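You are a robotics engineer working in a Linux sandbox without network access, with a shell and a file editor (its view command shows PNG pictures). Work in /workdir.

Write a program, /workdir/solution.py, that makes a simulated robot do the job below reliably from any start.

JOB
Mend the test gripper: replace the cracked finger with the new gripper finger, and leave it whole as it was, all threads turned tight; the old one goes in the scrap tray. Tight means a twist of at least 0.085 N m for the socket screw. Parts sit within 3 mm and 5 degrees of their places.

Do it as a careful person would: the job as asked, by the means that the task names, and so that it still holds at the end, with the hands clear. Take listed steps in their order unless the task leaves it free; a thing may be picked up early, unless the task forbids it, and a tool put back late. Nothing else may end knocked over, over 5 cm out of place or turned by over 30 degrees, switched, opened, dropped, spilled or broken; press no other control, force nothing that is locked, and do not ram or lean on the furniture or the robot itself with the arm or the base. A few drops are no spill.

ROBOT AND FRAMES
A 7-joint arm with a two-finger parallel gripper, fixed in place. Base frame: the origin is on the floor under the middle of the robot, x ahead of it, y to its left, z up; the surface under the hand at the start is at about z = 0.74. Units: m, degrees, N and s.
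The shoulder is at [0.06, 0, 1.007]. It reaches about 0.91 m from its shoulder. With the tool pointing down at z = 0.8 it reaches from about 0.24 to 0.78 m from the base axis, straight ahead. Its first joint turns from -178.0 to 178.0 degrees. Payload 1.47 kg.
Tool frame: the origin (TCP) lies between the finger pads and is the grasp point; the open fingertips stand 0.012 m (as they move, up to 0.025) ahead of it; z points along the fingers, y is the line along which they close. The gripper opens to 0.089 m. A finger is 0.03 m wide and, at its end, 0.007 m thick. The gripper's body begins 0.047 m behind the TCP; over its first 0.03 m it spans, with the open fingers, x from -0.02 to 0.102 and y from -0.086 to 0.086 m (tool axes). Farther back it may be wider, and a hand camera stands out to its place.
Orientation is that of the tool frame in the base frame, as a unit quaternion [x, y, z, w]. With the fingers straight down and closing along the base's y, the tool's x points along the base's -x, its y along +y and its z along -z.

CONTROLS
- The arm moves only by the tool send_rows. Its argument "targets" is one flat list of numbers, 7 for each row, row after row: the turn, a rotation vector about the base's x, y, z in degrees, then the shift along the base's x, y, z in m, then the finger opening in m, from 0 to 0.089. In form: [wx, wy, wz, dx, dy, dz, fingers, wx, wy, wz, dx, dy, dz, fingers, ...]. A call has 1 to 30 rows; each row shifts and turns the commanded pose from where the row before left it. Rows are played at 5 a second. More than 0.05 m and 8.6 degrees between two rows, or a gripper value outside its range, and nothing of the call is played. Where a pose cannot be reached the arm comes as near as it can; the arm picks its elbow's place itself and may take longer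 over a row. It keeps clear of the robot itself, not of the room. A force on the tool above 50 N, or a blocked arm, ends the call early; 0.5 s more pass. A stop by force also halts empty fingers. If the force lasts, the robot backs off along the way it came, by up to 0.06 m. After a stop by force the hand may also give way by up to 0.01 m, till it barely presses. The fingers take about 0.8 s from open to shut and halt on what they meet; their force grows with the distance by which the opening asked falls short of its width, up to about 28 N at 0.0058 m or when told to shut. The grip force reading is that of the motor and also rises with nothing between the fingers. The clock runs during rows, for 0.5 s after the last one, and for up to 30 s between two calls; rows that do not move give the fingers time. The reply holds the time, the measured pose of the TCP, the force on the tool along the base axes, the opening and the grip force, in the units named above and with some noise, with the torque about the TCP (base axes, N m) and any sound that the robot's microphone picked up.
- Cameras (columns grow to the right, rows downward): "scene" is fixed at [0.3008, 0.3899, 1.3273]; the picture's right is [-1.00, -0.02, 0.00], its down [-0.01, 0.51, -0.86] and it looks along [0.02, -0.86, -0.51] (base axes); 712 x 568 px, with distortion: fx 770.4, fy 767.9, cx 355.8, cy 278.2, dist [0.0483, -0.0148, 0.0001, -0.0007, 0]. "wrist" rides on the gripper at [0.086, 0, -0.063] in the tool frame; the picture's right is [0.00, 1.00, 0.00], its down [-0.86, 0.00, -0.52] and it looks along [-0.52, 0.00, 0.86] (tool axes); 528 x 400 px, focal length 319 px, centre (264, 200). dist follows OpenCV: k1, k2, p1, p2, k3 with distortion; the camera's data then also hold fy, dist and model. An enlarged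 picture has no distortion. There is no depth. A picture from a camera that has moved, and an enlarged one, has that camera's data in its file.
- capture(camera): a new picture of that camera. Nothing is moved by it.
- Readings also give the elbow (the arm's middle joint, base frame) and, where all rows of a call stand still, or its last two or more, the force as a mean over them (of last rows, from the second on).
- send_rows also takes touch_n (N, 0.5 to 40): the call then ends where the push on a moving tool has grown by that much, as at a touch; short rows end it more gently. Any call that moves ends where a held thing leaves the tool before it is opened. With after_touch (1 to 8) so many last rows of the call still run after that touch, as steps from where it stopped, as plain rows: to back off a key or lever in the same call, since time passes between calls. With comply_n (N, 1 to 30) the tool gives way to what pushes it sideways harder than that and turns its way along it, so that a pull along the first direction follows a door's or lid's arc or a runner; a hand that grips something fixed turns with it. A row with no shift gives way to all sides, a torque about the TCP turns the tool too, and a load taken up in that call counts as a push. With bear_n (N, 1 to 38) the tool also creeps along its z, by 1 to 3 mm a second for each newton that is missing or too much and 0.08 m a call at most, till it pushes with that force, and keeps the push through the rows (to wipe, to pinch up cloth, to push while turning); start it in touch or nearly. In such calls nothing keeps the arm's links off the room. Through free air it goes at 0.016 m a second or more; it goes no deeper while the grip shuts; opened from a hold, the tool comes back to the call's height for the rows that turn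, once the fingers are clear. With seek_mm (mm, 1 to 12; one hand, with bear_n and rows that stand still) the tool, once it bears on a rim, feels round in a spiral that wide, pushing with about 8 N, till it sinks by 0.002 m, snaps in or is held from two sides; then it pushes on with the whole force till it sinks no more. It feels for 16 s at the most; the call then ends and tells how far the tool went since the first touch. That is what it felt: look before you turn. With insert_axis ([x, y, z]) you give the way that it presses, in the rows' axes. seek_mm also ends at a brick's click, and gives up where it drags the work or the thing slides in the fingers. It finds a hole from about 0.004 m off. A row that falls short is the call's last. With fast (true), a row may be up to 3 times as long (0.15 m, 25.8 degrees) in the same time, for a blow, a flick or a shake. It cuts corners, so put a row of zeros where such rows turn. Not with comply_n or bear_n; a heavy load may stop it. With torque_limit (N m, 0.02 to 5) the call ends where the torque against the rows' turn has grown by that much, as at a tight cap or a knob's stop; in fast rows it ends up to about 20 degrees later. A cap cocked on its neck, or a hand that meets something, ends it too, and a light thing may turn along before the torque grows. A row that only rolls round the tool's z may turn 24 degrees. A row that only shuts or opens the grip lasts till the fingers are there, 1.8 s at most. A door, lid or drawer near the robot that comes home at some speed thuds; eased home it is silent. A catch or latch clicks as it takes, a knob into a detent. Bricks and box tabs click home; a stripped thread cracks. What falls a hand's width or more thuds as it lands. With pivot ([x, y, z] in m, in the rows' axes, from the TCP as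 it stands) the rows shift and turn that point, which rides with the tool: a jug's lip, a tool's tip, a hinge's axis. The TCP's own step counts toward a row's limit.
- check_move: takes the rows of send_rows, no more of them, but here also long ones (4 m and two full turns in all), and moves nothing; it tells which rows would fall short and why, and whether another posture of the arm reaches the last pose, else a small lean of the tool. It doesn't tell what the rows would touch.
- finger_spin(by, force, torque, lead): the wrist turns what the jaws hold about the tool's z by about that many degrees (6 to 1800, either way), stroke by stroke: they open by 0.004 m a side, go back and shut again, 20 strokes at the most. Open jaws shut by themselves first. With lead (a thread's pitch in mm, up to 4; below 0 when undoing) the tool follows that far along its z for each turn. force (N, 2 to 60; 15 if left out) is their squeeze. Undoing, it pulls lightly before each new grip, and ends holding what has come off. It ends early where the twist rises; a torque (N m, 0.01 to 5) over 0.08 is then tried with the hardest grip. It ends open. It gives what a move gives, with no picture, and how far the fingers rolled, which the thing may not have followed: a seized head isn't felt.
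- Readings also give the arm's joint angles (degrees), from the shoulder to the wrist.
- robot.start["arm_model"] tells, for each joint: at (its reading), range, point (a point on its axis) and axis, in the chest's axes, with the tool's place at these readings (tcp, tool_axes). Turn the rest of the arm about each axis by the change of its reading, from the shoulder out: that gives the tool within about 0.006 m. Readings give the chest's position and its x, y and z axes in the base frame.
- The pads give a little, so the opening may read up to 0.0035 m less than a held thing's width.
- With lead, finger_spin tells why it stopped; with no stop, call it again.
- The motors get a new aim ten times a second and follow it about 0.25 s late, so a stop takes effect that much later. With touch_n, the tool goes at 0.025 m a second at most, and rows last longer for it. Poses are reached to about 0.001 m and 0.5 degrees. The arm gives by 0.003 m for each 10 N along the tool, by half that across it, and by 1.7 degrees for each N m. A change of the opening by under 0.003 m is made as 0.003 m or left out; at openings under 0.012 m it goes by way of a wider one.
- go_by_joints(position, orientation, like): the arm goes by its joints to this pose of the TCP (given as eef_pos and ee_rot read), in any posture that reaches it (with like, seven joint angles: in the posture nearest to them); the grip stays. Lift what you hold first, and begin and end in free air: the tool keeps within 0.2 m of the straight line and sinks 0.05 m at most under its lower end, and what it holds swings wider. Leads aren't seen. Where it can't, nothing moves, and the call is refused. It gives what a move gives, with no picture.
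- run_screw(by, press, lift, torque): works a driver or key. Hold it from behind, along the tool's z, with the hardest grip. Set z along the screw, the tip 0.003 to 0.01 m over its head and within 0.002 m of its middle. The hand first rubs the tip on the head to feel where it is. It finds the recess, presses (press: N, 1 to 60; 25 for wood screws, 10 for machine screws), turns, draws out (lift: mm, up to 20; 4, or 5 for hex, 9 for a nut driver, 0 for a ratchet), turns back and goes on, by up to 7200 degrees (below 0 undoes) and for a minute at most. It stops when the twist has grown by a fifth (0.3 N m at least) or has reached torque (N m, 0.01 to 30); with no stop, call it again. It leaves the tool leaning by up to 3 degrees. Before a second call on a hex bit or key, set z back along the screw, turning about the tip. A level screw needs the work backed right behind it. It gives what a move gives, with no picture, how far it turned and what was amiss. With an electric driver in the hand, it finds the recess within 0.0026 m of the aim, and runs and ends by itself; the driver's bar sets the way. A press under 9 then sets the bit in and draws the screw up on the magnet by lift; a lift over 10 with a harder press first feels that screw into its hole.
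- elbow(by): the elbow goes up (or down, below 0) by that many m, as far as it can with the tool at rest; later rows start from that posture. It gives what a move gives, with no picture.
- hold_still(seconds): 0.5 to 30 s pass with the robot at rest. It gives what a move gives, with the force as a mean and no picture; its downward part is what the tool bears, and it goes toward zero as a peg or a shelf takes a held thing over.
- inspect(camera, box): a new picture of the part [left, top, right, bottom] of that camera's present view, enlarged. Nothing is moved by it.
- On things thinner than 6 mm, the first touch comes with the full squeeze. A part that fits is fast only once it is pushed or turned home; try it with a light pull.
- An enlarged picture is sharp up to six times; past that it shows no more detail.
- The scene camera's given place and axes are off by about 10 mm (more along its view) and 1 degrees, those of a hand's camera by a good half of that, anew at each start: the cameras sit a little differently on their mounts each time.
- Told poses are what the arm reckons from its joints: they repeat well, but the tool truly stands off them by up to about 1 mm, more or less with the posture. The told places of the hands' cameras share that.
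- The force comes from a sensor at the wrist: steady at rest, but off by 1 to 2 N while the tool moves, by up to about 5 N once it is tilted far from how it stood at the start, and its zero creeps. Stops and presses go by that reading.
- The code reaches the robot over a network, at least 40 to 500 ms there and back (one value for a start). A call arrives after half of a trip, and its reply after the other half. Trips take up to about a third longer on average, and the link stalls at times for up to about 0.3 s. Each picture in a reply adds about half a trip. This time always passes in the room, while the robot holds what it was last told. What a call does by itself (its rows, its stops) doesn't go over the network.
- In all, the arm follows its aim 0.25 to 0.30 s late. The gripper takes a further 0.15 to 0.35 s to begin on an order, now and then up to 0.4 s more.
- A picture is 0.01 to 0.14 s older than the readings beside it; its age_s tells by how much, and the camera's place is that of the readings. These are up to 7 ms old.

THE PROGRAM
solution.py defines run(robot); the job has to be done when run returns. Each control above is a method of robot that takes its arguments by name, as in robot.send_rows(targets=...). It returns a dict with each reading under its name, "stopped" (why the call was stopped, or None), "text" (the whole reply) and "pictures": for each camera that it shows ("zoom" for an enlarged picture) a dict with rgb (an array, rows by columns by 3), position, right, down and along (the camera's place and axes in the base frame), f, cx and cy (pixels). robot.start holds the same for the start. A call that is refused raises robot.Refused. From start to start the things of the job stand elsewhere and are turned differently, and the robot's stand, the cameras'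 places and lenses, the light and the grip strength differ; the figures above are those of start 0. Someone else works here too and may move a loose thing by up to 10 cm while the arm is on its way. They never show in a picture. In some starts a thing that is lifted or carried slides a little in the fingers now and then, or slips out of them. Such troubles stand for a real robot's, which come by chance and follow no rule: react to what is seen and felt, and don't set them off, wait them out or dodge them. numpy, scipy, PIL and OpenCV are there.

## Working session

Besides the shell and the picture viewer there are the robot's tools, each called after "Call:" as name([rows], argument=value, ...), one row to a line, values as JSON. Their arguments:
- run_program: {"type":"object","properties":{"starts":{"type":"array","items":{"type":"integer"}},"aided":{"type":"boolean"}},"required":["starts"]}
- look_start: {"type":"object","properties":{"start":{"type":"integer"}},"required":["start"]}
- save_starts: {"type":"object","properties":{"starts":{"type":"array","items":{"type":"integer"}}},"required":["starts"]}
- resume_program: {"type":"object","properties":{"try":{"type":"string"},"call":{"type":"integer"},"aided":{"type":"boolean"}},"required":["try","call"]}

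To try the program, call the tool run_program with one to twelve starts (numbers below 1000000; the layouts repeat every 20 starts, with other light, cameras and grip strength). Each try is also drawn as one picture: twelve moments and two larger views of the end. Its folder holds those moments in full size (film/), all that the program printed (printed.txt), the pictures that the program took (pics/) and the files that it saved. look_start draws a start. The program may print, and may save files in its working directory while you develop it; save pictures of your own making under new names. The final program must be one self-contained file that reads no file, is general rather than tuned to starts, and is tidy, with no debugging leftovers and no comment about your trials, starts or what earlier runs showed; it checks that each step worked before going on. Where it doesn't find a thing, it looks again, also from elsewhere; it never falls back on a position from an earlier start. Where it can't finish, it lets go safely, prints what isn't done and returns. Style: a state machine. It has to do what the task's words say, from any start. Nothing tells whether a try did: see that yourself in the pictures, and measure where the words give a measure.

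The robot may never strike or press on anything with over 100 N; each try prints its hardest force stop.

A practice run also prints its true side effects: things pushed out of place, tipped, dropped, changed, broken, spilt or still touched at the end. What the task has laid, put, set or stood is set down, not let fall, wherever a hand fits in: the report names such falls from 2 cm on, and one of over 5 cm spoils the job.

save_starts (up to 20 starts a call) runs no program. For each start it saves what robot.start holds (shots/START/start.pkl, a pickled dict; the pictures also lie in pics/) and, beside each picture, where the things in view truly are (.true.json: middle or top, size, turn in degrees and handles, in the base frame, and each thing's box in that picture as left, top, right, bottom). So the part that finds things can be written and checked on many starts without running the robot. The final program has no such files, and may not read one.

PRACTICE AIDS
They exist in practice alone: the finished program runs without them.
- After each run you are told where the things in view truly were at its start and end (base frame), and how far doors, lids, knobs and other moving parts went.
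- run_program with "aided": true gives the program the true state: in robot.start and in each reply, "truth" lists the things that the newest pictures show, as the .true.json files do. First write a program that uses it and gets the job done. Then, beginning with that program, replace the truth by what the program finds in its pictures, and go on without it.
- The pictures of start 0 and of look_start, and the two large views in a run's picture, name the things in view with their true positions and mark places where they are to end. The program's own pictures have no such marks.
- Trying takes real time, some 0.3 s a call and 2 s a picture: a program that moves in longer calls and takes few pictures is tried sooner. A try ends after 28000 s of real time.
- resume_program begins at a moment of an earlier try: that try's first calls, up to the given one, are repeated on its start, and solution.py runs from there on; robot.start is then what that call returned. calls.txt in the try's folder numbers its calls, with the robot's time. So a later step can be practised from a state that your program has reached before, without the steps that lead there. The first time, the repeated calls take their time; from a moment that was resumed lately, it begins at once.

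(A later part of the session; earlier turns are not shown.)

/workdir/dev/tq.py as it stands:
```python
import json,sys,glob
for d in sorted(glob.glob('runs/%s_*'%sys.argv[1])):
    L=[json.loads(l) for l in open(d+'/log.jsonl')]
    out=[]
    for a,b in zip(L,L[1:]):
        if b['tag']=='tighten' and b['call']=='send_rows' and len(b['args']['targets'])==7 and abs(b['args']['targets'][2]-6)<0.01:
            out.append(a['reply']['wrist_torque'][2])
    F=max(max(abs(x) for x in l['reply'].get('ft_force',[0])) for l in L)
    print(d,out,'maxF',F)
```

```bash
cd /workdir; cat src/h_place.py
```

```text
# ---------------------------------------------------------------- the things on the bench

# Spots round a hole at which a tip feels for it, the nearest first.
HOPS = [np.zeros(3)] + [radius * turn(UP, angle)[0] for radius, start in ((0.0016, 0), (0.0028, 30), (0.0034, 0))
                        for angle in start + np.array([0, 180, 60, 240, 120, 300])]
# Ways for the hand to come down on a thing: its play, the room that it keeps, and how far it is off centre.
EASY_WAYS = [(PLAY, ROOM, 0), (SNUG, ROOM / 2, 0)]
TIGHT_WAYS = [(SNUG, 0, 0), (SNUG, 0, 0.002), (SNUG, 0, -0.002)]


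class Thing:
    """A thing with its looks, its pose as last known, and a word for where it is."""

    def __init__(self, name, place, shape, marks=None, fall=None, bulk=None):
        self.name, self.place, self.shape, self.marks, self.fall = name, place, shape, marks, fall
        self.bulk = bulk        # the room that it takes up, if that is less than its shape shows
        self.pose = None
        self.fell_at = None     # where to start searching for it, if that pose no longer holds
        self.tried = []         # where it has been searched for since it was last held
        self.fumbles = 0

    def lose(self, fell_at=None):
        self.place, self.fell_at = "unknown", fell_at

    @property
    def corners(self):
        return np.concatenate([part.corners for part in self.shape])

    def solids(self, pose):
        return [Part(None, pose(part.corners)) for part in self.bulk or self.shape if part.walls is not None]

    def poses_at(self, patch):
        """The poses that it may have where it makes a patch in a picture."""
        return [patch * Pose(-R @ self.fall.middle, R) for R in self.fall.turns]

    def lying(self, point, yaw, roll):
        """Its pose when it lies rolled about its x axis, with its middle over a point and its foot level with that."""
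        R = turn(UP, yaw) @ turn([1, 0, 0], roll)
        middle = R @ (self.corners.min(0) + self.corners.max(0)) / 2
        return Pose(point - [*middle[:2], (self.corners @ R[2]).min()], R)


def cloud(boxes):
    """Points all over the faces of the box that bounds each set of corners."""
    points = []
    for low, high in ((corners.min(0), corners.max(0)) for corners in boxes):
        grid = box(*(np.linspace(a, b, int((b - a) / 0.005) + 2) for a, b in zip(low, high)))
        points.append(grid[np.any((grid == low) | (grid == high), axis=1)])
    return np.concatenate(points)


def along_sight(eye, pose, z):
    """A pose moved along the line on which it is seen, to where it has a given z."""
    return Pose(eye + (pose.p - eye) * (z - eye[2]) / (pose.p - eye)[2], pose.R)


class Skyline:
    """How high things reach over each square millimetre of the bench, with some room round them."""

    def __init__(self, things, room=ROOM):
        self.middle, heights = things[0].pose.p[:2], np.full((1000, 1000), BENCH, np.float32)
        solids = [thing.pose(part.corners) for thing in things for part in thing.bulk or thing.shape]
        for corners in sorted(solids, key=lambda corners: corners[:, 2].max()):
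            cv2.fillConvexPoly(heights, cv2.convexHull(self.cells(corners)), float(corners[:, 2].max()))
        disc = cv2.getStructuringElement(cv2.MORPH_ELLIPSE, (2 * round(room * 1000) + 1,) * 2)
        self.heights = cv2.dilate(heights, disc)

    def cells(self, points):
        return np.int32((points[:, :2] - self.middle) * 1000 + 500.5)

    def headroom(self, points):
        columns, rows = np.clip(self.cells(points), 0, 999).T
        return float(np.min(points[:, 2] - self.heights[rows, columns]))


class Workplace:
    """What is known of the bench, with the moves and looks that all steps share."""

    def __init__(self, robot):
        self.robot = robot
        self.arm = Arm(robot)
        self.eye = Eye(robot, self.arm)
        self.gripper = Thing("the test gripper", "bench", gripper_shape(), GRIPPER_MARKS)
        self.leaflet = Thing("the leaflet", "bench", leaflet_shape([LEAFLET_FRONT] * LEAFLET_STRIPS))
        self.tray = Thing("the scrap tray", "bench", tray_shape(), TRAY_MARKS, bulk=tray_bulk())
        self.block = Thing("the key's block", "bench", block_shape(), BLOCK_MARKS)
        self.key = Thing("the hex key", "block", key_shape(), fall=KEY_FALL)
        self.old = Thing("the cracked finger", "channel", finger_shape(None), fall=FINGER_FALL)
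        self.new = Thing("the new finger", "bench", finger_shape("blue"), FINGER_MARKS, FINGER_FALL)
        self.screws = {x: Thing(f"the {side} screw", "seated", screw_shape(), fall=SCREW_FALL)
                       for x, side in zip(HOLES, ("front", "rear"))}
        self.things = [self.gripper, self.leaflet, self.tray, self.block, self.key, self.old, self.new,
                       *self.screws.values()]
        self.held = None        # the thing in the hand
        self.hold = None        # its pose in the tool frame
        self.misses = 0         # how many steps in a row have failed with that hold
        self.earlier = [None, None]

    @property
    def frame(self):
        return self.gripper.pose

    @property
    def seat(self):
        """A finger's pose in the channel."""
        return self.frame.shifted(CHANNEL * UP)

    def others(self, *but):
        return [thing for thing in self.things if thing.pose is not None and thing not in (self.held, *but)]

    def screws_that_are(self, *places):
        return [x for x, screw in self.screws.items() if screw.place in places]

    # ---- moving

    def past_wall(self, pose, points):
        """How far the wrist, or some points of the tool frame, would come too near the wall."""
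        wrist = self.frame.local(pose(0, 0, -WRIST_BACK))[1] - WRIST_RADIUS
        return max(0.0, WALL - min(wrist, self.frame.local(pose(points))[:, 1].min()))

    def fitting(self, opening, *but, room=ROOM):
        """A test of whether the arm reaches some poses with the hand clear of all things but some."""
        def clear(pose):
            return skyline.headroom(pose(hand)) > (room - ROOM) / 2 - 0.002 and not self.past_wall(pose, hand)

        skyline, hand = Skyline(self.others(*but), room), cloud(hand_shape(opening))
        return lambda *poses: all(map(clear, poses)) and self.arm.reaches(*poses)

    def access(self, thing, ways=EASY_WAYS):
        """A sieve for grips (pose, width) on a thing: it yields those that the hand gets to, with the play it has."""
        def sieve(grips):
            for (play, room, aside), (pose, width) in product(ways, grips):
                pose = pose.shifted(aside * pose.R[:, 1])
                if fitting(width + play, room)(pose, pose.shifted(0.04 * UP)):
                    yield pose, width, play

        fitting = cache(lambda opening, room: self.fitting(opening, thing, room=room))
        return sieve

    def route(self, goal):
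        """Poses that lead to a goal: straight, or by way of an upright tool if the wrist cannot follow that."""
        start = self.arm.aim
        poses = self.arm.path(start, goal, 0.02)
        if max(start.R[2, 2], goal.R[2, 2]) > -0.97 and not self.arm.reaches(*poses[1:-1:2]):
            ways = [start, *(Pose(pose.p, tool_down(pose.yaw)) for pose in (start, goal)), goal]
            poses = [pose for a, b in zip(ways, ways[1:]) for pose in self.arm.path(a, b, 0.02)]
        return poses

    def travel(self, goal):
        """Goes to a pose in free air, lifting the hand and what it holds over whatever is in between."""
        skyline, points = Skyline(self.others()), cloud(hand_shape(self.arm.gap))
        if self.held:
            points = np.r_[points, self.hold(cloud([part.corners for part in self.held.shape]))]
        poses = [pose.shifted(self.past_wall(pose, points) * self.frame.R[:, 1]) for pose in self.route(goal)]
        lifts = np.array([max(0.0, HOVER - 0.001 - skyline.headroom(pose(points))) for pose in poses])
        heights = np.array([pose.p[2] for pose in poses]) + lifts
        heights = np.maximum.reduce([heights, np.r_[heights[1:], 0] * (np.r_[lifts[1:], 0] > 0),
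                                     np.r_[0, heights[:-1]] * (np.r_[0, lifts[:-1]] > 0)])
        heights = np.minimum(np.maximum.accumulate(heights), np.maximum.accumulate(heights[::-1])[::-1])
        self.follow([Pose([*pose.p[:2], z], pose.R) for pose, z in zip(poses, heights)] + [goal])
        self.arm.tare()

    def follow(self, poses):
        """Goes along poses in stages, each too short for the elbow to wander to the wall."""
        def safe_rows():
            return int((self.frame.local(self.arm.elbow)[1] - ELBOW_LIMIT) / ELBOW_DRIFT)

        while poses:
            rows = max(4, safe_rows())
            self.arm.move(*poses[:rows])
            poses = poses[rows:]
            if not self.held or safe_rows() < 4:
                self.arm.raise_elbow()

    def spread(self, opening):
        """Sets the empty hand's opening, first rising if there is no room for that."""
        lack = HOVER - Skyline(self.others()).headroom(self.arm.pose(cloud(hand_shape(opening))))
        if lack > 0.003:
            self.arm.shift(lack * UP)
        self.arm.open(opening)

    def tool_for(self, pose):
        """Where the tool has to be for the held thing to take a pose."""
        return pose * self.hold.inverse()

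    def held_pose(self):
        return self.arm.pose * self.hold

    def grasp(self, thing, width):
        """Shuts the hand on a thing; the pads bring it to their middle and square it up."""
        opening = self.arm.opening
        if not self.arm.grip(width):
            thing.lose()
            self.arm.open(opening)
            raise Trouble(f"the fingers did not get hold of {thing.name}")
        hold = self.arm.pose.inverse() * thing.pose
        middle = UP * (KEY_LENGTH if thing is self.key else width / 2)
        across = max(np.r_[hold.R.T, -hold.R.T], key=lambda axis: axis[1])
        squared = Rotation.from_rotvec(np.cross(across, [0, 1, 0])).as_matrix() @ hold.R
        self.hold = Pose(hold(middle) * [1, 0, 1] - squared @ middle, squared)
        self.held, self.misses = thing, 0
        thing.place, thing.fumbles, thing.tried = "hand", 0, []

    def take(self, thing, grip, width, play=PLAY):
        """Comes down on a thing by feel and grasps it."""
        thing.fumbles += 1
        self.spread(width + play)
        self.travel(grip.shifted(0.04 * UP))
        self.arm.settle(grip.shifted(0.02 * UP))
        if self.arm.move(grip, step=0.004, touch=4) and self.arm.pose.p[2] > grip.p[2] + 0.005:
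            thing.lose()
            self.arm.shift(0.02 * UP)
            raise Trouble(f"the fingers met something on their way to {thing.name}")
        self.grasp(thing, width)

    def lift(self, height, stuck="unknown"):
        """Lifts the held thing by feel. If it does not come, it is left, and its place is named so."""
        thing = self.held
        if self.arm.shift(height * UP, step=0.005, touch=9):
            self.release(thing.pose)
            thing.place = stuck
            raise Trouble(f"{thing.name} is stuck")

    def let_go(self, pose, opening):
        """Opens the hand on the held thing, which should then have some pose."""
        thing, self.held = self.held, None
        thing.pose = pose
        thing.lose()
        self.arm.open(opening)

    def release(self, pose):
        self.let_go(pose, self.arm.gap + SNUG)
        self.arm.shift(-0.05 * self.arm.pose.R[:, 2])

    def lay(self, pose, rest=None):
        """Lowers the held thing by feel towards a pose, and lets go."""
        self.travel(self.tool_for(pose.shifted(0.02 * UP)))
        self.arm.shift(-0.035 * UP, step=0.003, touch=3)
        self.release(rest or pose)

    def settle(self, pose):
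        self.arm.settle(self.tool_for(pose), self.hold.p)

    def probe(self, pose, under):
        """Lowers the held thing towards a pose and up to `under` below it; gives the height at which it touched."""
        way = pose.p - self.held_pose().p
        self.arm.probe(way * [1, 1, 0], under - way[2])
        return self.held_pose().p[2] - BACK_OFF - pose.p[2]

    def sink(self, mouth, depth, hops):
        """Lowers the held thing's tip into a hole, feeling round if it lands beside it; tells whether it went in.

        If it did not, the touches have at least shown how far the tip stands out of the hand.
        """
        self.settle(mouth.shifted(HOVER * UP))
        along, landed = turn(UP, self.arm.pose.yaw), 0.0
        for hop in HOPS[:hops]:
            level = self.probe(mouth.shifted(along @ hop), depth + 0.002)
            if level < max(-0.0025, landed - 0.006):
                return True
            landed = level
        self.hold = self.arm.pose.inverse() * self.held_pose().shifted(-landed * UP)
        return False

    def free_spots(self, thing, good=lambda rest: True):
        """Some free places nearby where a thing would lie `good`, each as (point, heading, roll)."""
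        def free(rest):
            ground = rest(body) * [1, 1, 0] + (BENCH + 0.001) * UP
            return self.on_bench(ground) and skyline.headroom(ground) > 0 and good(rest)

        skyline, fall = Skyline(self.others(thing)), thing.fall
        body = cloud([np.r_[thing.corners - fall.margin, thing.corners + fall.margin]])
        near = self.arm.pose.p if thing.place in ("hand", "slipped") else thing.pose.p
        points = [self.frame(x, y, 0) for x in np.arange(-0.17, 0.05, 0.03) for y in np.arange(-0.23, 0.2, 0.03)]
        spots = product(sorted(points, key=lambda point: np.linalg.norm(point - near)),
                        self.frame.yaw + np.arange(-180, 180, 30), {rest for _, rest in fall.layings})
        return list(islice((spot for spot in spots if free(thing.lying(*spot))), 100))

    def laying(self, thing, hold, width, spots):
        """A thing's poses when let go and at rest, on the first of some spots where a hold allows that, or None."""
        fits, hand = self.fitting(width + SNUG, thing), np.concatenate(hand_shape(width))
        for roll, rest_roll in thing.fall.layings:
            if (thing.lying(0.004 * UP, 0, roll) * hold.inverse())(hand)[:, 2].min() > 0:
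                for point, yaw, _ in (spot for spot in spots if spot[2] == rest_roll):
                    pose = thing.lying(point, yaw, roll)
                    if fits(*(pose.shifted(z * UP) * hold.inverse() for z in (0.004, 0.04))):
                        return pose, thing.lying(point, yaw, rest_roll)
        return None

    # ---- looking

    def look(self, at=None, width=None):
        """A view in which the held thing counts as part of the hand."""
        view = self.eye.look(at, width)
        if self.held:
            view.screens += self.held.solids(self.held_pose())
        return view

    def overview(self):
        """Two views of the whole work area."""
        if not self.held:
            self.spread(OPEN)
        views = []
        for side, earlier in zip((0.03, -0.14), self.earlier):
            self.travel(Pose(self.frame(-0.05, side, 0.31), tool_down(self.frame.yaw, 28)))
            views.append(self.look())
            views[-1].earlier = earlier
        return views

    def review(self):
        """An overview in which whatever has been moved on the bench is found again."""
        views = self.overview()
        for thing in (self.tray, self.block, self.new):
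            if thing.place == "bench" and self.fit_flat(views, thing.shape, thing.pose, 0.003)[1] < 0.55:
                self.find(thing, views)
        return views

    def glance(self):
        """Looks over the bench, and keeps the views to tell later what has changed."""
        self.earlier = self.review()

    def on_bench(self, points):
        return np.all(self.frame.local(points)[:, :2] > (BENCH_EDGE, WALL))

    def beside(self, points):
        """Which points lie off the test gripper's plate."""
        return np.any(np.abs(self.frame.local(points)[..., :2] - [0.014, 0.034]) > [0.12, 0.08], axis=-1)

    def find(self, thing, views):
        """Searches views for a thing that stands on the bench."""
        with_key = thing is self.block and self.key.place == "block"
        marks = thing.marks + STOWED_KEY_MARKS * with_key
        rough, score = search(views, marks, self.frame.p, 0.32, 0.0025, 360, self.beside)
        if score < 0.5:
            raise Trouble(f"{thing.name} is not to be seen")
        ways = [rough, Pose.flat(rough.p, rough.yaw + 180)] if thing is self.block and not with_key else [rough]
        thing.pose, _ = max((self.fit_flat(views, thing.shape, way, 0.005) for way in ways), key=lambda fit: fit[1])
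        if with_key:
            self.key.pose = self.key_at_rest()

    def see_leaflet(self, views):
        """Finds the leaflet's foot: where the bare bench ends behind the test gripper and the key's block."""
        grid = level_grid(Pose(self.frame(LEAFLET_FRONT + 0.03, 0, 0), self.frame.R), (0.03, 0.3), 0.003)
        bare = sum(view.sample(grid, colour_maps(view)["bench"]) for view in views) + 0.05
        fronts = [LEAFLET_FRONT + 0.003 * min(map(run_end, strip)) for strip in np.array_split(bare, LEAFLET_STRIPS)]
        self.leaflet.shape = leaflet_shape(np.maximum(fronts, self.frame.local(self.block.pose.p)[0] + 0.06))

    def key_at_rest(self):
        yaw = self.frame.yaw + wrap(self.block.pose.yaw + 90 - self.frame.yaw, 180)
        return Pose.flat(self.block.pose(KEY_HOLE, 0, KEY_REST), yaw)

    @staticmethod
    def fit_flat(views, shape, guess, reach):
        return fit_shape(views, shape, lambda x: guess.nudged([0, 0, x[0], x[1], x[2], 0]), 3, reach)

    def confirm(self, thing, middle, width, measure=True):
        """Looks at a thing from close by. If it is not where it was, it is searched for and the step starts anew."""
        pose, share = self.fit_flat([self.look(thing.pose(middle), width)], thing.shape, thing.pose, 0.004)
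        if share < (0.55 if measure else 0.3):
            self.find(thing, self.overview())
            raise Trouble(f"{thing.name} was not where it had been")
        if measure:
            thing.pose = pose

    def face(self, point, side, vary=0):
        """Brings the open hand to where it sees a point from close by, from the left (+1) or the right (-1)."""
        angles = ((60, 0), (40, 0), (70, 20), (40, 20), (20, 0), (20, 30), (10, 45), (-10, 0))
        stances = (holding(point, ahead, self.arm.bearing(point) + side * yaw, pitch)
                   for ahead in ((0.01, 0, 0.13), (0.01, 0, 0.19), (0.01, 0.06, 0.15))
                   for yaw, pitch in angles[vary:] + angles[:vary])
        self.spread(OPEN)
        self.travel(sure(first(stances, self.fitting(OPEN))))

    def borne(self, thing, margin):
        """A test of whether a thing could rest in a pose, neither floating nor sunk into the bench."""
        skyline, body = Skyline(self.others(thing)), cloud([part.corners for part in thing.shape])
        return lambda pose: skyline.headroom(pose(body)) < margin and pose(thing.corners)[:, 2].min() > BENCH - margin

    def spot(self, thing):
        """Searches the bench for a fallen thing, first near where it was lost; gives poses that it may have there."""
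        def allowed(points):
            apart = [np.linalg.norm(points[..., :2] - point[:2], axis=-1) > 0.012 for point in barred]
            in_tray = np.all(np.abs(self.tray.pose.local(points)[..., :2]) < (0.085, 0.06), axis=-1)
            return np.all(apart + [~in_tray | (thing is not self.key)], axis=0)

        views, fall, borne = self.review(), thing.fall, self.borne(thing, 0.016)
        misleading = {self.key: self.tray.solids(self.tray.pose), self.old: self.old.solids(self.seat)}
        for view in views:
            view.screens += misleading.get(thing, [])
        if thing.marks and not thing.tried:
            upright, score = search(views, thing.marks, self.frame.p, 0.32, 0.0025, 360, self.beside)
            if score > 0.6:
                return [upright]
        barred = thing.tried + [self.new.pose(x, 0, 0) for x in self.screws_that_are("new finger")]
        if fall is SCREW_FALL:
            barred += [self.frame(x, 0, 0) for x in HOLES]
            barred += [other.pose(fall.middle) for other in self.others(thing) if other.fall is fall]
        patches = [(z, ringed(fall.colour, fall.half, 0.007, z))
                   for z in np.arange(0.006, 0.13 if thing is self.key else 0.065, 0.008)]
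        for radius in (0.09, 0.3):
            finds = [(*search(views, marks, thing.fell_at, radius, 0.0025, 180, allowed), z) for z, marks in patches]
            for patch, score, z in sorted(finds, key=lambda find: find[2] - find[1]):
                poses = list(filter(borne, thing.poses_at(patch.shifted(z * UP))))
                if score > 0.55 and poses:
                    return poses
        thing.fell_at, thing.tried = None, []
        raise Trouble(f"{thing.name} is not to be seen")

    def locate(self, thing):
        """Measures a thing in whatever pose: where it should be, or else wherever it shows on the bench."""
        def measure(starts, vary):
            views = []
            for side in self.arm.sides():
                self.face(point, side, vary)
                views.append(self.look(point, fall.span))
            for view, other in product(views, self.others(thing, self.leaflet)):
                view.screens += other.solids(other.pose)
            parts = [Part(part.look or "steel", part.corners) for part in thing.shape]
            rounds = 6 if fallen or fall is not SCREW_FALL else 2
            return fit_freely(views, parts, starts, rounds, self.borne(thing, 0.006))

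        fall, fallen = thing.fall, thing.fell_at is not None
        starts = self.spot(thing) if fallen else [thing.pose]
        point = starts[0](fall.middle)
        thing.tried += [point] * fallen
        if thing.fumbles > 1 and not fallen:
            starts += filter(self.borne(thing, 0.016), thing.poses_at(Pose.flat(point, thing.pose.yaw)))
        pose, share = measure(starts, thing.fumbles % 2)
        if 0.55 < share < 0.75:
            pose, share = max((pose, share), measure([pose, *starts], 2), key=lambda fit: fit[1])
        if share < (0.7 if fallen else 0.6):
            thing.lose(thing.fell_at if fallen else point)
            raise Trouble(f"{thing.name} is not where it seemed to be")
        thing.pose = pose

    # ---- measuring the key, and what the hand holds

    def fit_held(self, views, starts, stiffness, reach):
        """Fits the held thing from some holds on. It can slide along the pads: x and z, weighed by their stiffness."""
        prior = np.array([0.5, 0.02, 0.5, stiffness[0], 0.5, stiffness[1]])
        places = [lambda x, start=start: self.arm.pose.nudged(x) * start for start in starts]
        pose, share = fit_best(views, self.held.shape, places, 6, reach, lambda x: prior * x)
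        if share < 0.4:
            raise Trouble(f"{self.held.name} cannot be made out in the hand")
        return self.arm.pose.inverse() * pose

    def match_handle(self, view, holds):
        """Takes on the hold that a view shows, of some that bring the key's handle ever farther up in the picture."""
        edge = [0.0268 * np.sign(self.hold.R[0, 0]), 0, KEY_LENGTH - 0.0078]
        redness = cue(view.sample(self.arm.pose([[hold([edge])[0] for hold in holds]])), "red")[0]
        hold = holds[run_end(redness - 0.5)]
        if np.linalg.norm(hold([edge]) - self.hold([edge])) > 0.002:
            self.hold = hold

    def see_key_lean(self):
        """Measures how the held key leans in the jaws while a socket keeps its tip in place."""
        leans = [turn([0, 1, 0], angle) for angle in np.arange(20, -20, -0.1)]
        self.match_handle(self.eye.look(), [Pose(self.hold.p, lean @ self.hold.R) for lean in leans])

    def see_held_key(self):
        """Measures the held key against a plain background: first its handle, then the end of its dark shaft."""
        view, down = self.eye.look(), -self.arm.pose.R[2]
        self.match_handle(view, [self.hold.shifted(slide * down) for slide in np.arange(-0.015, 0.035, 0.0001)])
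        handle = Pose(self.hold(0, 0, KEY_LENGTH), np.eye(3))
        holds = [Pose(handle.p, turn([0, 1, 0], angle)) * handle.inverse() * self.hold
                 for angle in np.arange(-20, 20, 0.1)]
        tips = np.array([hold.p for hold in holds]) + np.array([[[0, y, 0]] for y in (0, -0.006, 0.006)])
        dark = cue(view.sample(self.arm.pose(tips)), "dark")
        shaft = np.clip(dark[0] - dark[1:].max(0), 0, 0.4)
        hold = holds[40 + np.correlate(shaft, np.repeat([1, -1], 40)).argmax()]
        self.hold = self.fit_held([view, self.eye.look(self.arm.pose(hold.p), 0.05)], [hold], (2, 2), 0.002)

    def see_standing_key(self, tip, sunk):
        """Measures how the key stands whose tip is sunk into something at a known point."""
        def fit(leans):
            places = [lambda x, lean=lean: upright.nudged([*(x[:2] + lean), x[2], 0, 0, x[3]]) for lean in leans]
            return fit_best(views, shape, places, 4, 0.004, lambda x: 2 * x[3:])

        views, upright = [self.eye.look()], Pose.flat(tip, self.key.pose.yaw)
        shape = self.key.shape + [Part(None, prism(0.006, (-0.002, sunk + 0.004), 8))]
        pose, share = fit([(0, 0)])
        if share < 0.7:
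            pose, share = fit(product(np.linspace(-0.3, 0.3, 11), repeat=2))
        if share < 0.55:
            self.key.lose(tip)
            raise Trouble("the key does not stand where it was left")
        self.key.pose = Pose(tip, pose.R)
        return self.key.pose

    def gauge_key(self, yaw):
        """Finds the held key's tip by a look, and by a touch on the finger between the screws."""
        skyline, disc = Skyline(self.others()), prism(0.012, [0.001], 8)
        grounds = [self.frame(x, y, 0) for y in (-0.068, -0.09) for x in (0, 0.025, -0.025, 0.05, -0.05, 0.075)]
        ground = max(grounds, key=lambda point: skyline.headroom(point + disc) > 0)
        sight = self.tool_for(Pose.flat(np.zeros(3), yaw))(self.eye.mount.p)
        self.travel(self.tool_for(Pose.flat(ground + sight * 0.068 / sight[2], yaw)))
        self.see_held_key()
        spot = Pose.flat(self.frame(0, 0, CHANNEL + TANG), yaw)
        self.travel(self.tool_for(spot.shifted((HEAD + FREE + HOVER) * UP)))
        self.arm.shift(-(HEAD + FREE + 2 * HOVER) * UP, step=0.003, touch=3)
        tip = self.held_pose()
        slide = tip.p[2] - spot.p[2]
        tip = tip.shifted(-slide * UP) if slide > 0.0025 else along_sight(self.eye.pose.p, tip, spot.p[2])
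        self.hold = self.arm.pose.inverse() * tip
```

```bash
cd /workdir; export OMP_NUM_THREADS=1; python3 dev/fv.py 049_start17 2 700 377 379 381 383; python3 dev/tq.py 049 | tail -15
```

```text
runs/049_start103 [0.25, 0.2] maxF 8.2
runs/049_start107 [0.24, 0.23] maxF 9.8
runs/049_start17 [0.24, 0.24] maxF 10.9
runs/049_start41 [0.21, 0.2] maxF 8.7
runs/049_start45 [0.21, 0.26] maxF 9.1
runs/049_start47 [0.2, 0.24] maxF 7.9
runs/049_start5 [0.25, 0.24] maxF 8.8
runs/049_start65 [0.26, 0.23] maxF 10.0
runs/049_start76 [0.2, 0.28] maxF 12.0
runs/049_start96 [0.21, 0.26] maxF 8.8
runs/049_start97 [0.25, 0.25] maxF 8.4
runs/049_start98 [0.3, 0.26] maxF 9.8
```

View /workdir/dev/m.png

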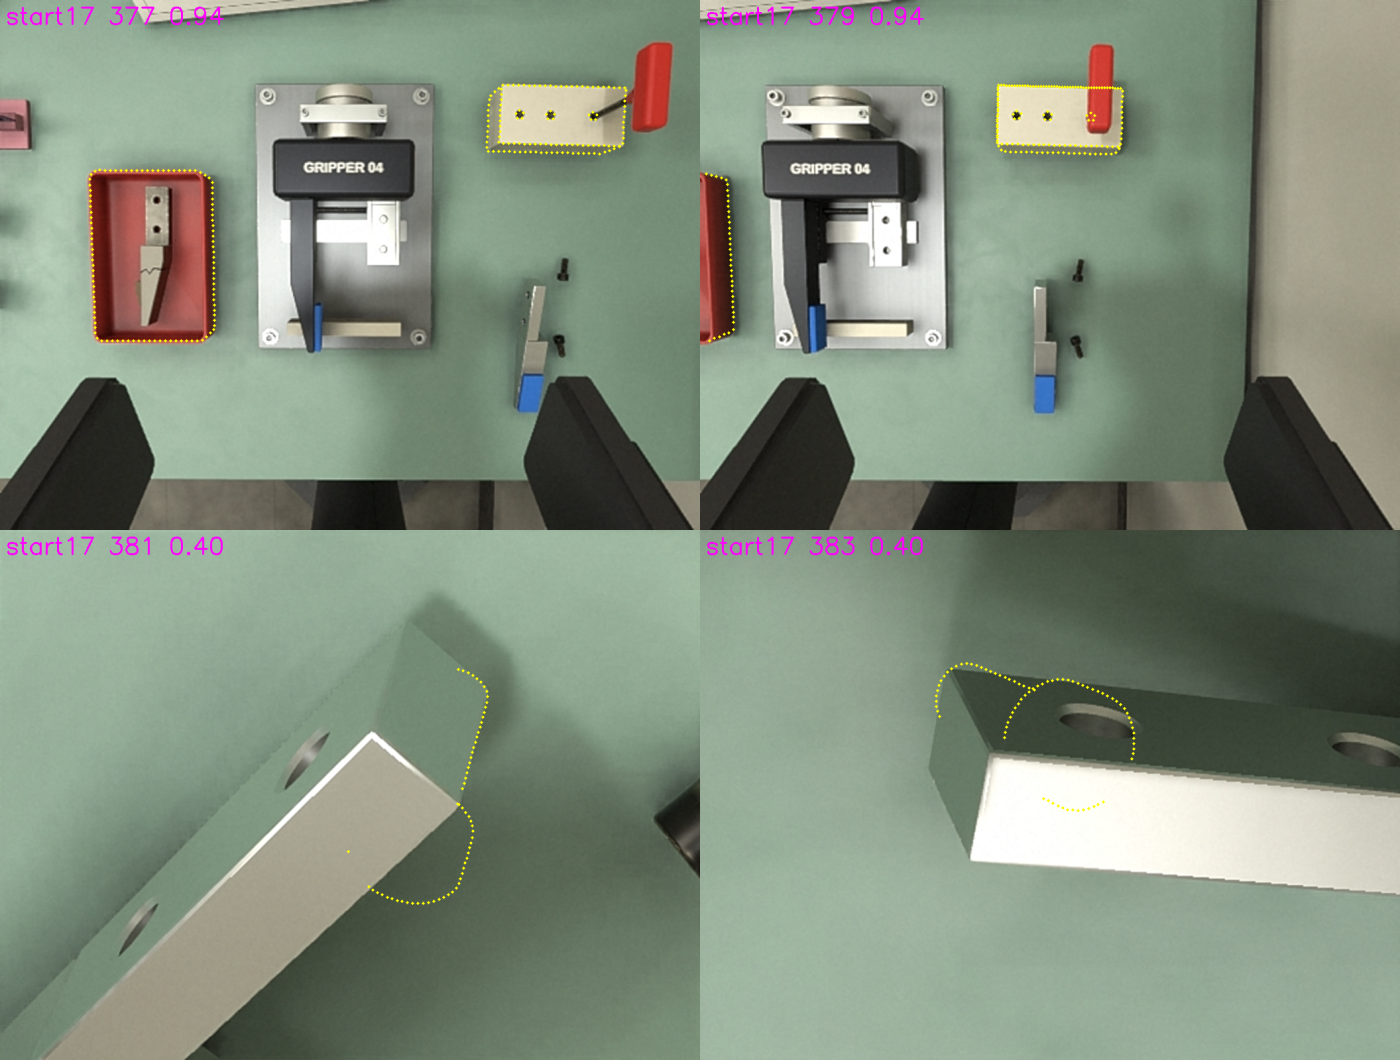

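```bash
cd /workdir; cat src/f_find.py; grep -n "FALL\b\|Fall\|fall" src/e_shapes.py src/a_head.py src/h_zgrips.py | head -20; cat src/b_base.py | sed -n 60,128p
```

```text
# ---------------------------------------------------------------- searching pictures for things

def difference(view, earlier):
    """How much each pixel differs from all near it in an earlier view, leaving out changes of the light."""
    rows, columns = np.indices(view.rgb.shape[:2])
    now = np.log(blur(view.rgb, 0.8) + 12)
    then = np.log(blur(earlier.sample(view.on_level(np.dstack([columns, rows]), BENCH + 0.01)), 0.8) + 12)
    now -= cv2.medianBlur(np.uint8(np.clip((now - then) * 100 + 128, 0, 255)), 51).astype(np.float32) / 100 - 1.28
    near = np.ones((3, 3), np.uint8)
    return np.maximum(now - cv2.dilate(then, near), cv2.erode(then, near) - now).max(-1)


def colour_maps(view):
    """For each kind of colour, a picture from -1 (not that colour) to 1; 0 where the hand is in the way."""
    r, g, b = np.moveaxis(np.log(blur(view.rgb, 0.8) + 12), -1, 0)
    greenness = g - (r + b) / 2
    bench = (greenness > 0.08) & (greenness < 0.2) & (g >= np.median(g) - 0.3)
    if bench.sum() < 500:
        bench = greenness >= np.percentile(greenness, 95)
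    warm, cool, light = (m - np.median(m[bench]) for m in (r - g, b - g, g))
    maps = {"bench": np.minimum((0.065 - np.abs(warm)) / 0.025, (0.2 - np.abs(cool)) / 0.05),
            "red": (warm - 0.5) / 0.1,
            "blue": (b - r - 0.35) / 0.15,
            "dark": (-light - 0.3) / 0.15,
            "cream": np.minimum.reduce([(warm - 0.08) / 0.03, (0.35 - warm) / 0.05, (light + 0.3) / 0.15])}
    if view.earlier:
        bare = np.maximum(np.minimum(maps["bench"], (light + 0.6) / 0.1), maps["red"])
        maps["changed"] = np.minimum((difference(view, view.earlier) - 0.1) / 0.06, 0.5 - 1.5 * bare)
    seen = np.ones(g.shape, np.uint8)
    for part in view.screens:
        corners = part.corners[view.pose.local(part.corners)[:, 2] > 0.01]
        if len(corners) > 2:
            cv2.fillConvexPoly(seen, cv2.convexHull(np.int32(view.project(corners))), 0)
    seen = cv2.erode(seen, np.ones((9, 9), np.uint8))
    return {name: np.float32(np.clip(m, -1, 1) * seen) for name, m in maps.items()}


def find_pattern(views, marks, around, half, step, yaws, allowed=None):
    """Searches level places within `half` of a point for a pattern; gives its frame on the bench and a score up to 1.

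    Each mark is (colour, weight, x range, y range, height over the bench). allowed(points) may rule places out.
    """
    size = int(max(np.hypot(x, y) for _, _, xs, ys, _ in marks for x in xs for y in ys) / step) + 2
    grid = level_grid(Pose([around[0], around[1], BENCH], np.eye(3)), [half + size * step] * 2, step)
    maps, layers = [colour_maps(view) for view in views], {}
    for colour, z in {(mark[0], mark[4]) for mark in marks}:
        layer = sum(view.sample(grid + z * UP, blur(m[colour], 0.3 * step * view.f / (view.pose.p[2] - BENCH)))
                    for view, m in zip(views, maps))
        layers[colour, z] = np.clip(layer, -1, 1)
    places = grid[size:-size, size:-size]
    barred = ~allowed(places) if allowed else np.zeros(places.shape[:2], bool)
    best = (-1.0, Pose.flat(places[0, 0], 0))
    for yaw in yaws:
        kernels = {key: np.zeros((2 * size + 1,) * 2, np.float32) for key in layers}
        for colour, weight, xs, ys, z in marks:
            corners = (box(xs, ys, [0])[[0, 1, 3, 2]] @ turn(UP, yaw).T)[:, :2] / step + size
            area = cv2.fillConvexPoly(np.zeros_like(kernels[colour, z]), np.int32(corners * 16), 1.0, shift=4)
            kernels[colour, z] += weight * area / area.sum()
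        score = sum(cv2.matchTemplate(layers[key], kernels[key], cv2.TM_CCORR) for key in layers)
        score = np.where(barred, -1, blur(score, 1.0) / sum(abs(mark[1]) for mark in marks))
        if score.max() > best[0]:
            best = (float(score.max()), Pose.flat(places.reshape(-1, 3)[score.argmax()], yaw))
    return best[1], best[0]


def search(views, marks, around, half, step, period=360, allowed=None):
    """find_pattern over all headings, and then more finely near the best."""
    rough, _ = find_pattern(views, marks, around, half, step, np.arange(0, period, 10), allowed)
    return find_pattern(views, marks, rough.p, 2 * step, step / 3, rough.yaw + np.arange(-8, 9, 2), allowed)
src/e_shapes.py:119:# How a fallen thing is searched for: the colour and half size of the patch that it makes, the point of it that is
src/e_shapes.py:122:Fall = namedtuple("Fall", "colour half middle turns span layings margin")
src/e_shapes.py:123:KEY_FALL = Fall("red", (0.024, 0.007), (0, 0, KEY_LENGTH),
src/e_shapes.py:126:SCREW_FALL = Fall("changed", (0.0035, 0.0035), (0, 0, 0.017), turns(range(0, 360, 20), [0], (0, 50, 82, 180)), 0.06,
src/e_shapes.py:128:FINGER_FALL = Fall("changed", (0.055, 0.008), (-0.035, 0, 0.009), turns((0, 180), (0, -14, 14), (0, 90, 180, 270)), 0.2,
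        """Turned (radians) and shifted in its own axes."""
        return self * Pose(six[3:6], Rotation.from_rotvec(six[:3]).as_matrix())

    @property
    def yaw(self):
        return heading(self.R[:, 0])


def holding(point, ahead, yaw, pitch=0.0):
    """The tool's pose that brings a point of the tool frame to a point of the room."""
    R = tool_down(yaw, pitch)
    return Pose(point - R @ ahead, R)


class View:
    """A picture with its camera."""

    def __init__(self, picture, mount_error=np.zeros(6)):
        self.rgb = np.ascontiguousarray(picture["rgb"]).astype(np.float32)
        self.f = float(picture["f"])
        self.centre = np.array([picture["cx"], picture["cy"]], float)
        axes = np.column_stack([picture["right"], picture["down"], picture["along"]])
        self.told = Pose(picture["position"], Rotation.from_matrix(axes).as_matrix())
        self.pose = self.told.nudged(mount_error)
        self.screens = []       # solids that hide what is behind them
        self.earlier = None     # an earlier view from the same place

    def project(self, points):
        q = self.pose.local(points)
        return q[..., :2] / np.maximum(q[..., 2:], 1e-3) * self.f + self.centre

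    def ray(self, pixels):
        q = (np.asarray(pixels, float) - self.centre) / self.f
        return np.concatenate([q, np.ones(q.shape[:-1] + (1,))], -1) @ self.pose.R.T

    def on_level(self, pixels, z):
        ray = self.ray(pixels)
        return self.pose.p + ray * (z - self.pose.p[2]) / ray[..., 2:]

    def shows(self, points):
        """Which points lie in the picture, and not behind a screen."""
        pixels = self.project(points)
        inside = np.all((pixels > 3) & (pixels < np.array(self.rgb.shape[1::-1]) - 4), axis=-1)
        for part in self.screens:
            inside &= ~part.hides(points, self.pose.p)
        return inside

    def sample(self, points, image=None):
        return sample(self.rgb if image is None else image, self.project(points))


def sample(image, pixels):
    """Values of an image at a two-dimensional array of pixels."""
    pixels = pixels.astype(np.float32)
    return cv2.remap(image, pixels[..., 0], pixels[..., 1], cv2.INTER_LINEAR, borderMode=cv2.BORDER_CONSTANT)


def level_grid(frame, half, step):
    """Points on a frame's xy plane, laid out as a picture: columns along its x, rows along its y."""
    x, y = (np.arange(-round(h / step), round(h / step) + 1) * step for h in half)
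    return frame(np.stack(np.broadcast_arrays(x[None, :], y[:, None], 0.0), -1))


def grey(rgb):
    return rgb @ np.float32([0.3, 0.5, 0.2])


def blur(image, sigma):
    return cv2.GaussianBlur(image, (0, 0), sigma)
```

```bash
cd /workdir; ls dev; cat dev/tail.py | head -120
```

```text
base.py
build.sh
bx.sh
cals.pkl
cov.py
drops.py
dry.py
ed.py
emb.py
ex1.py
ex10.py
ex2.py
ex3.py
ex4.py
ex5.py
ex6.py
ex7.py
ex8.py
ex9.py
ex_115.py
ex_drag.py
ex_fit.py
exl.py
exlib.py
exs.py
fin.py
fitlog.py
fl.py
fore.py
fv.py
head.py
heads.py
heldkey.py
lay.py
lean.py
lg.py
lt.py
m.png
m1.png
mkex.py
mkx.py
mont.py
off.py
old
pk.py
plate.py
qs.py
rec.py
rec_key.txt
rec_screw.txt
sc0.png
sc1.png
sc2.png
sc3.png
seatfit.py
slides.py
sol_017.py
sol_018.py
sol_019.py
sol_020.py
sol_021.py
sol_022.py
sol_023.py
sp.py
sp2.py
spot.py
src_015
src_016b
src_018
src_030
src_036
src_041
src_048
stow.py
t1.py
t10.py
t11.py
t12.py
t13.py
t14.py
t15.py
t16.py
t17.py
t2.py
t20.py
t21.py
t22.py
t23.py
t24.py
t25.py
t26.py
t27.py
t28.py
t29.py
t3.py
t30.py
t31.py
t32.py
t33.py
t34.py
t35.py
t36.py
t4.py
t5.py
t6.py
t7.py
t8.py
t9.py
tail.py
tip.py
tq.py
tr.py
turns.py
vis.py
wr.png


# ================================================================ dev only
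import json, pickle, traceback
DEV = dict(n=0, tag='', T={}, looks=[], fits=[], t=0.0)
NOTE = open('notes.txt', 'w')
def note(*a):
    NOTE.write(f"[{DEV['n']} t{DEV['t']:.0f}] " + ' '.join(str(x) for x in a) + '\n'); NOTE.flush()
def mm(v): return np.round(np.asarray(v) * 1000, 1).tolist()
class Logged:
    def __init__(s, robot):
        s._r = robot; s.start = robot.start; s.Refused = robot.Refused; s.f = open('log.jsonl', 'w')
    def __getattr__(s, name):
        fn = getattr(s._r, name)
        def call(**k):
            r = fn(**k); DEV['n'] += 1; DEV['t'] = r.get('t', DEV['t']); T = {}
            for t in r.get('truth', []) or []: T.setdefault(t['name'], []).append(t)
            DEV['T'].update(T); DEV['last'] = r
            d = {a: b for a, b in r.items() if a != 'pictures'}
            s.f.write(json.dumps({'n': DEV['n'], 'tag': DEV['tag'], 'call': name, 'args': k, 'reply': d}, default=lambda x: np.asarray(x).tolist()) + '\n'); s.f.flush()
            for l in r.get('text', '').split('\n'):
                if 'heard' in l: note('  ', l[:80])
            return r
        return call
_look = Eye.look
def look(self, at=None, width=None):
    v = _look(self, at, width); v.n = DEV['n']; p = list(DEV['last']['pictures'].values())[0]
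    DEV['looks'].append(dict(n=v.n, tag=DEV['tag'], cam={k: x for k, x in p.items() if k != 'rgb'}, cal=self.error.copy(), tool=(self.arm.pose.p, self.arm.pose.R), gap=self.arm.gap, truth=DEV['last'].get('truth'),
                             hold=(JOB.held.name, JOB.hold.p, JOB.hold.R) if JOB.held else None, frame=(JOB.frame.p, JOB.frame.R) if JOB.frame else None))
    return v
Eye.look = look
_fit = fit_shape
def fit_shape(views, parts, *a):
    pose, share = _fit(views, parts, *a)
    if not DEV.get('quiet'): keep(views, parts, pose, share)
    return pose, share
def keep(views, parts, pose, share):
    DEV['fits'].append(dict(n=DEV['n'], tag=DEV['tag'], share=share, pose=(pose.p, pose.R), px=[(v.n, np.concatenate([v.project(pose(p[v.shows(pose(p))])) for _, p, _ in outline(v, pose, parts)] + [np.zeros((0, 2))]).astype(np.float16)) for v in views]))
    DEV['share'] = share
_best = fit_best
def fit_best(views, parts, *a):
    DEV['quiet'] = True; pose, share = _best(views, parts, *a); DEV['quiet'] = False
    keep(views, parts, pose, share); return pose, share
_free = fit_freely
def fit_freely(views, parts, *a):
    DEV['quiet'] = True; pose, share = _free(views, parts, *a); DEV['quiet'] = False
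    keep(views, parts, pose, share); return pose, share
_search = search
def search(views, marks, *a, **k):
    pose, score = _search(views, marks, *a, **k); DEV['score'] = score
    if DEV['tag'] != 'check_thing' and len(views) > 1 or marks is GRIPPER_MARKS: note('  search', marks[0][0], round(score, 2))
    return pose, score
_mount = fit_mount
def fit_mount(*a):
    r = _mount(*a); note('  cal', mm(r[0]), 'worst', mm(r[2]), 'z', mm(r[1].p[2])); return r
def spy(cls, name, after=None):
    fn = getattr(cls, name)
    def call(self, *a, **k):
        r = fn(self, *a, **k)
        try: note('  ', name, after(self, r, *a) if after else '')
        except Exception as e: note('  ', name, 'spy failed', repr(e))
        return r
    setattr(cls, name, call)
def state(name):
    fn = getattr(Job, name)
    def call(self):
        DEV['tag'] = name
        if name != 'plan': note(name.upper())
        try: return fn(self)
        except Exception as e: note('!!', type(e).__name__, e, f"q{DEV.get('share', 0):.2f} s{DEV.get('score', 0):.2f}"); raise
    call.__name__ = name; setattr(Job, name, call)
lean = lambda R: np.round(np.degrees(R[:2, 2]), 1).tolist()
def true_hold(job):
    n = {'the hex key': 'hex key', 'the new finger': 'gripper finger', 'the cracked finger': 'cracked finger'}.get(job.held.name, 'socket screw')
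    if n not in DEV['T']: return ''
    c = min((np.array(t['centre']) for t in DEV['T'][n]), key=lambda c: np.linalg.norm(c - job.arm.pose.p))
    return f'true centre {mm(job.arm.pose.local(c))}'
def true_of(job, thing):
    n = {'the hex key': 'hex key', 'the new finger': 'gripper finger', 'the cracked finger': 'cracked finger'}.get(thing.name, 'socket screw')
    mid = thing.pose((thing.corners.min(0) + thing.corners.max(0)) / 2)
    if n not in DEV['T']: return f'mid {mm(job.frame.local(mid))}'
    t = min(DEV['T'][n], key=lambda t: np.linalg.norm(t['centre'] - mid))
    return f"mid {mm(job.frame.local(mid))} true {mm(job.frame.local(t['centre']))} tilt {t.get('tilt')}"
spy(Workplace, 'fit_held', lambda s, r, *a: f"{mm(r.p)} was {mm(s.hold.p)} lean {lean(r.R)} q{DEV['share']:.2f} {true_hold(s)}")
spy(Workplace, 'see_key_lean', lambda s, r: f"lean {lean(s.hold.R)} {true_hold(s)}")
spy(Driver, 'aim', lambda s, r, *a: f"{mm(s.work.frame.local(s.top))} q{DEV['share']:.2f}")
spy(Workplace, 'probe', lambda s, r, *a: mm(r))
spy(Workplace, 'gauge_key', lambda s, r, *a: mm(s.hold.p))
spy(Workplace, 'take', lambda s, r, t, *a: f"{t.name} hold {mm(s.hold.p)} {lean(s.hold.R)} pitch {np.degrees(np.arccos(min(1, -s.arm.pose.R[2, 2]))):.0f} {true_hold(s)}")
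spy(Workplace, 'spot', lambda s, r, t: f"{t.name} {mm(s.frame.local(r[0](t.fall.middle)))} y{wrap(r[0].yaw - s.frame.yaw):.0f} n{len(r)}")
spy(Workplace, 'locate', lambda s, r, t: f"{t.name} {true_of(s, t)} up {np.round(t.pose.R[2], 2).tolist()} y{wrap(t.pose.yaw - s.frame.yaw):.1f} q{DEV['share']:.2f}")
spy(Workplace, 'lay', lambda s, r, p, *a: f"{mm(s.frame.local(p.p))} y{wrap(p.yaw - s.frame.yaw):.0f}")
for n in ('key_place', 'old_place', 'new_place', 'screw_place'): spy(Job, n, lambda s, r, *a: r)
spy(Workplace, 'confirm', lambda s, r, t, *a: f"{t.name} {mm(s.frame.local(t.pose.p))} y{wrap(t.pose.yaw - s.frame.yaw):.1f} q{DEV['share']:.2f}")
spy(Workplace, 'find', lambda s, r, t, *a: f"{t.name} {mm(s.frame.local(t.pose.p))} y{wrap(t.pose.yaw - s.frame.yaw):.1f} q{[round(f['share'], 2) for f in DEV['fits'][-2:]]}")
spy(Job, 'measure_screws', lambda s, r: f"{[mm(s.frame.local(s.screws[x].pose.p) - [x, 0, 0.023]) for x in r]}  yaw {s.frame.yaw:.2f}")
spy(Workplace, 'see_standing_key', lambda s, r, *a: f"lean {lean(r.R)} s{DEV['score']:.2f} q{DEV['share']:.2f} true tilt {DEV['T'].get('hex key', [{}])[0].get('tilt')}")
spy(Driver, 'swing', lambda s, r, *a: f"{a[0]:.0f} stiff {r} tip {mm((s.work.held_pose().p - s.top) @ s.work.frame.R)} F{DEV['last']['ft_force']}")
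spy(Driver, 'stroke', lambda s, r, *a: f"stiff {r} turned {s.turned:.0f} tip {mm(s.work.held_pose().p - s.socket())} F{DEV['last']['ft_force']} T{s.arm.torque[2]}")
spy(Driver, 'do_up', lambda s, r: f"T{s.arm.torque[2]}")
for name in 'find_gripper calibrate survey plan take_key undo tighten unwind stow_key take_screw insert_screw take_old scrap_old turn_new take_new fit_new check_thing fetch_stray fetch_new tip_key_over empty_hand put_down finish clear_hand'.split(): state(name)
def run(robot):
    global JOB
    JOB = Job(Logged(robot))
    try: JOB.run()
    except Exception: print(traceback.format_exc()[-330:])
    finally: pickle.dump({k: DEV[k] for k in ('looks', 'fits')}, open('meta.pkl', 'wb')); print('t', DEV['t'], 'calls', DEV['n'])
```

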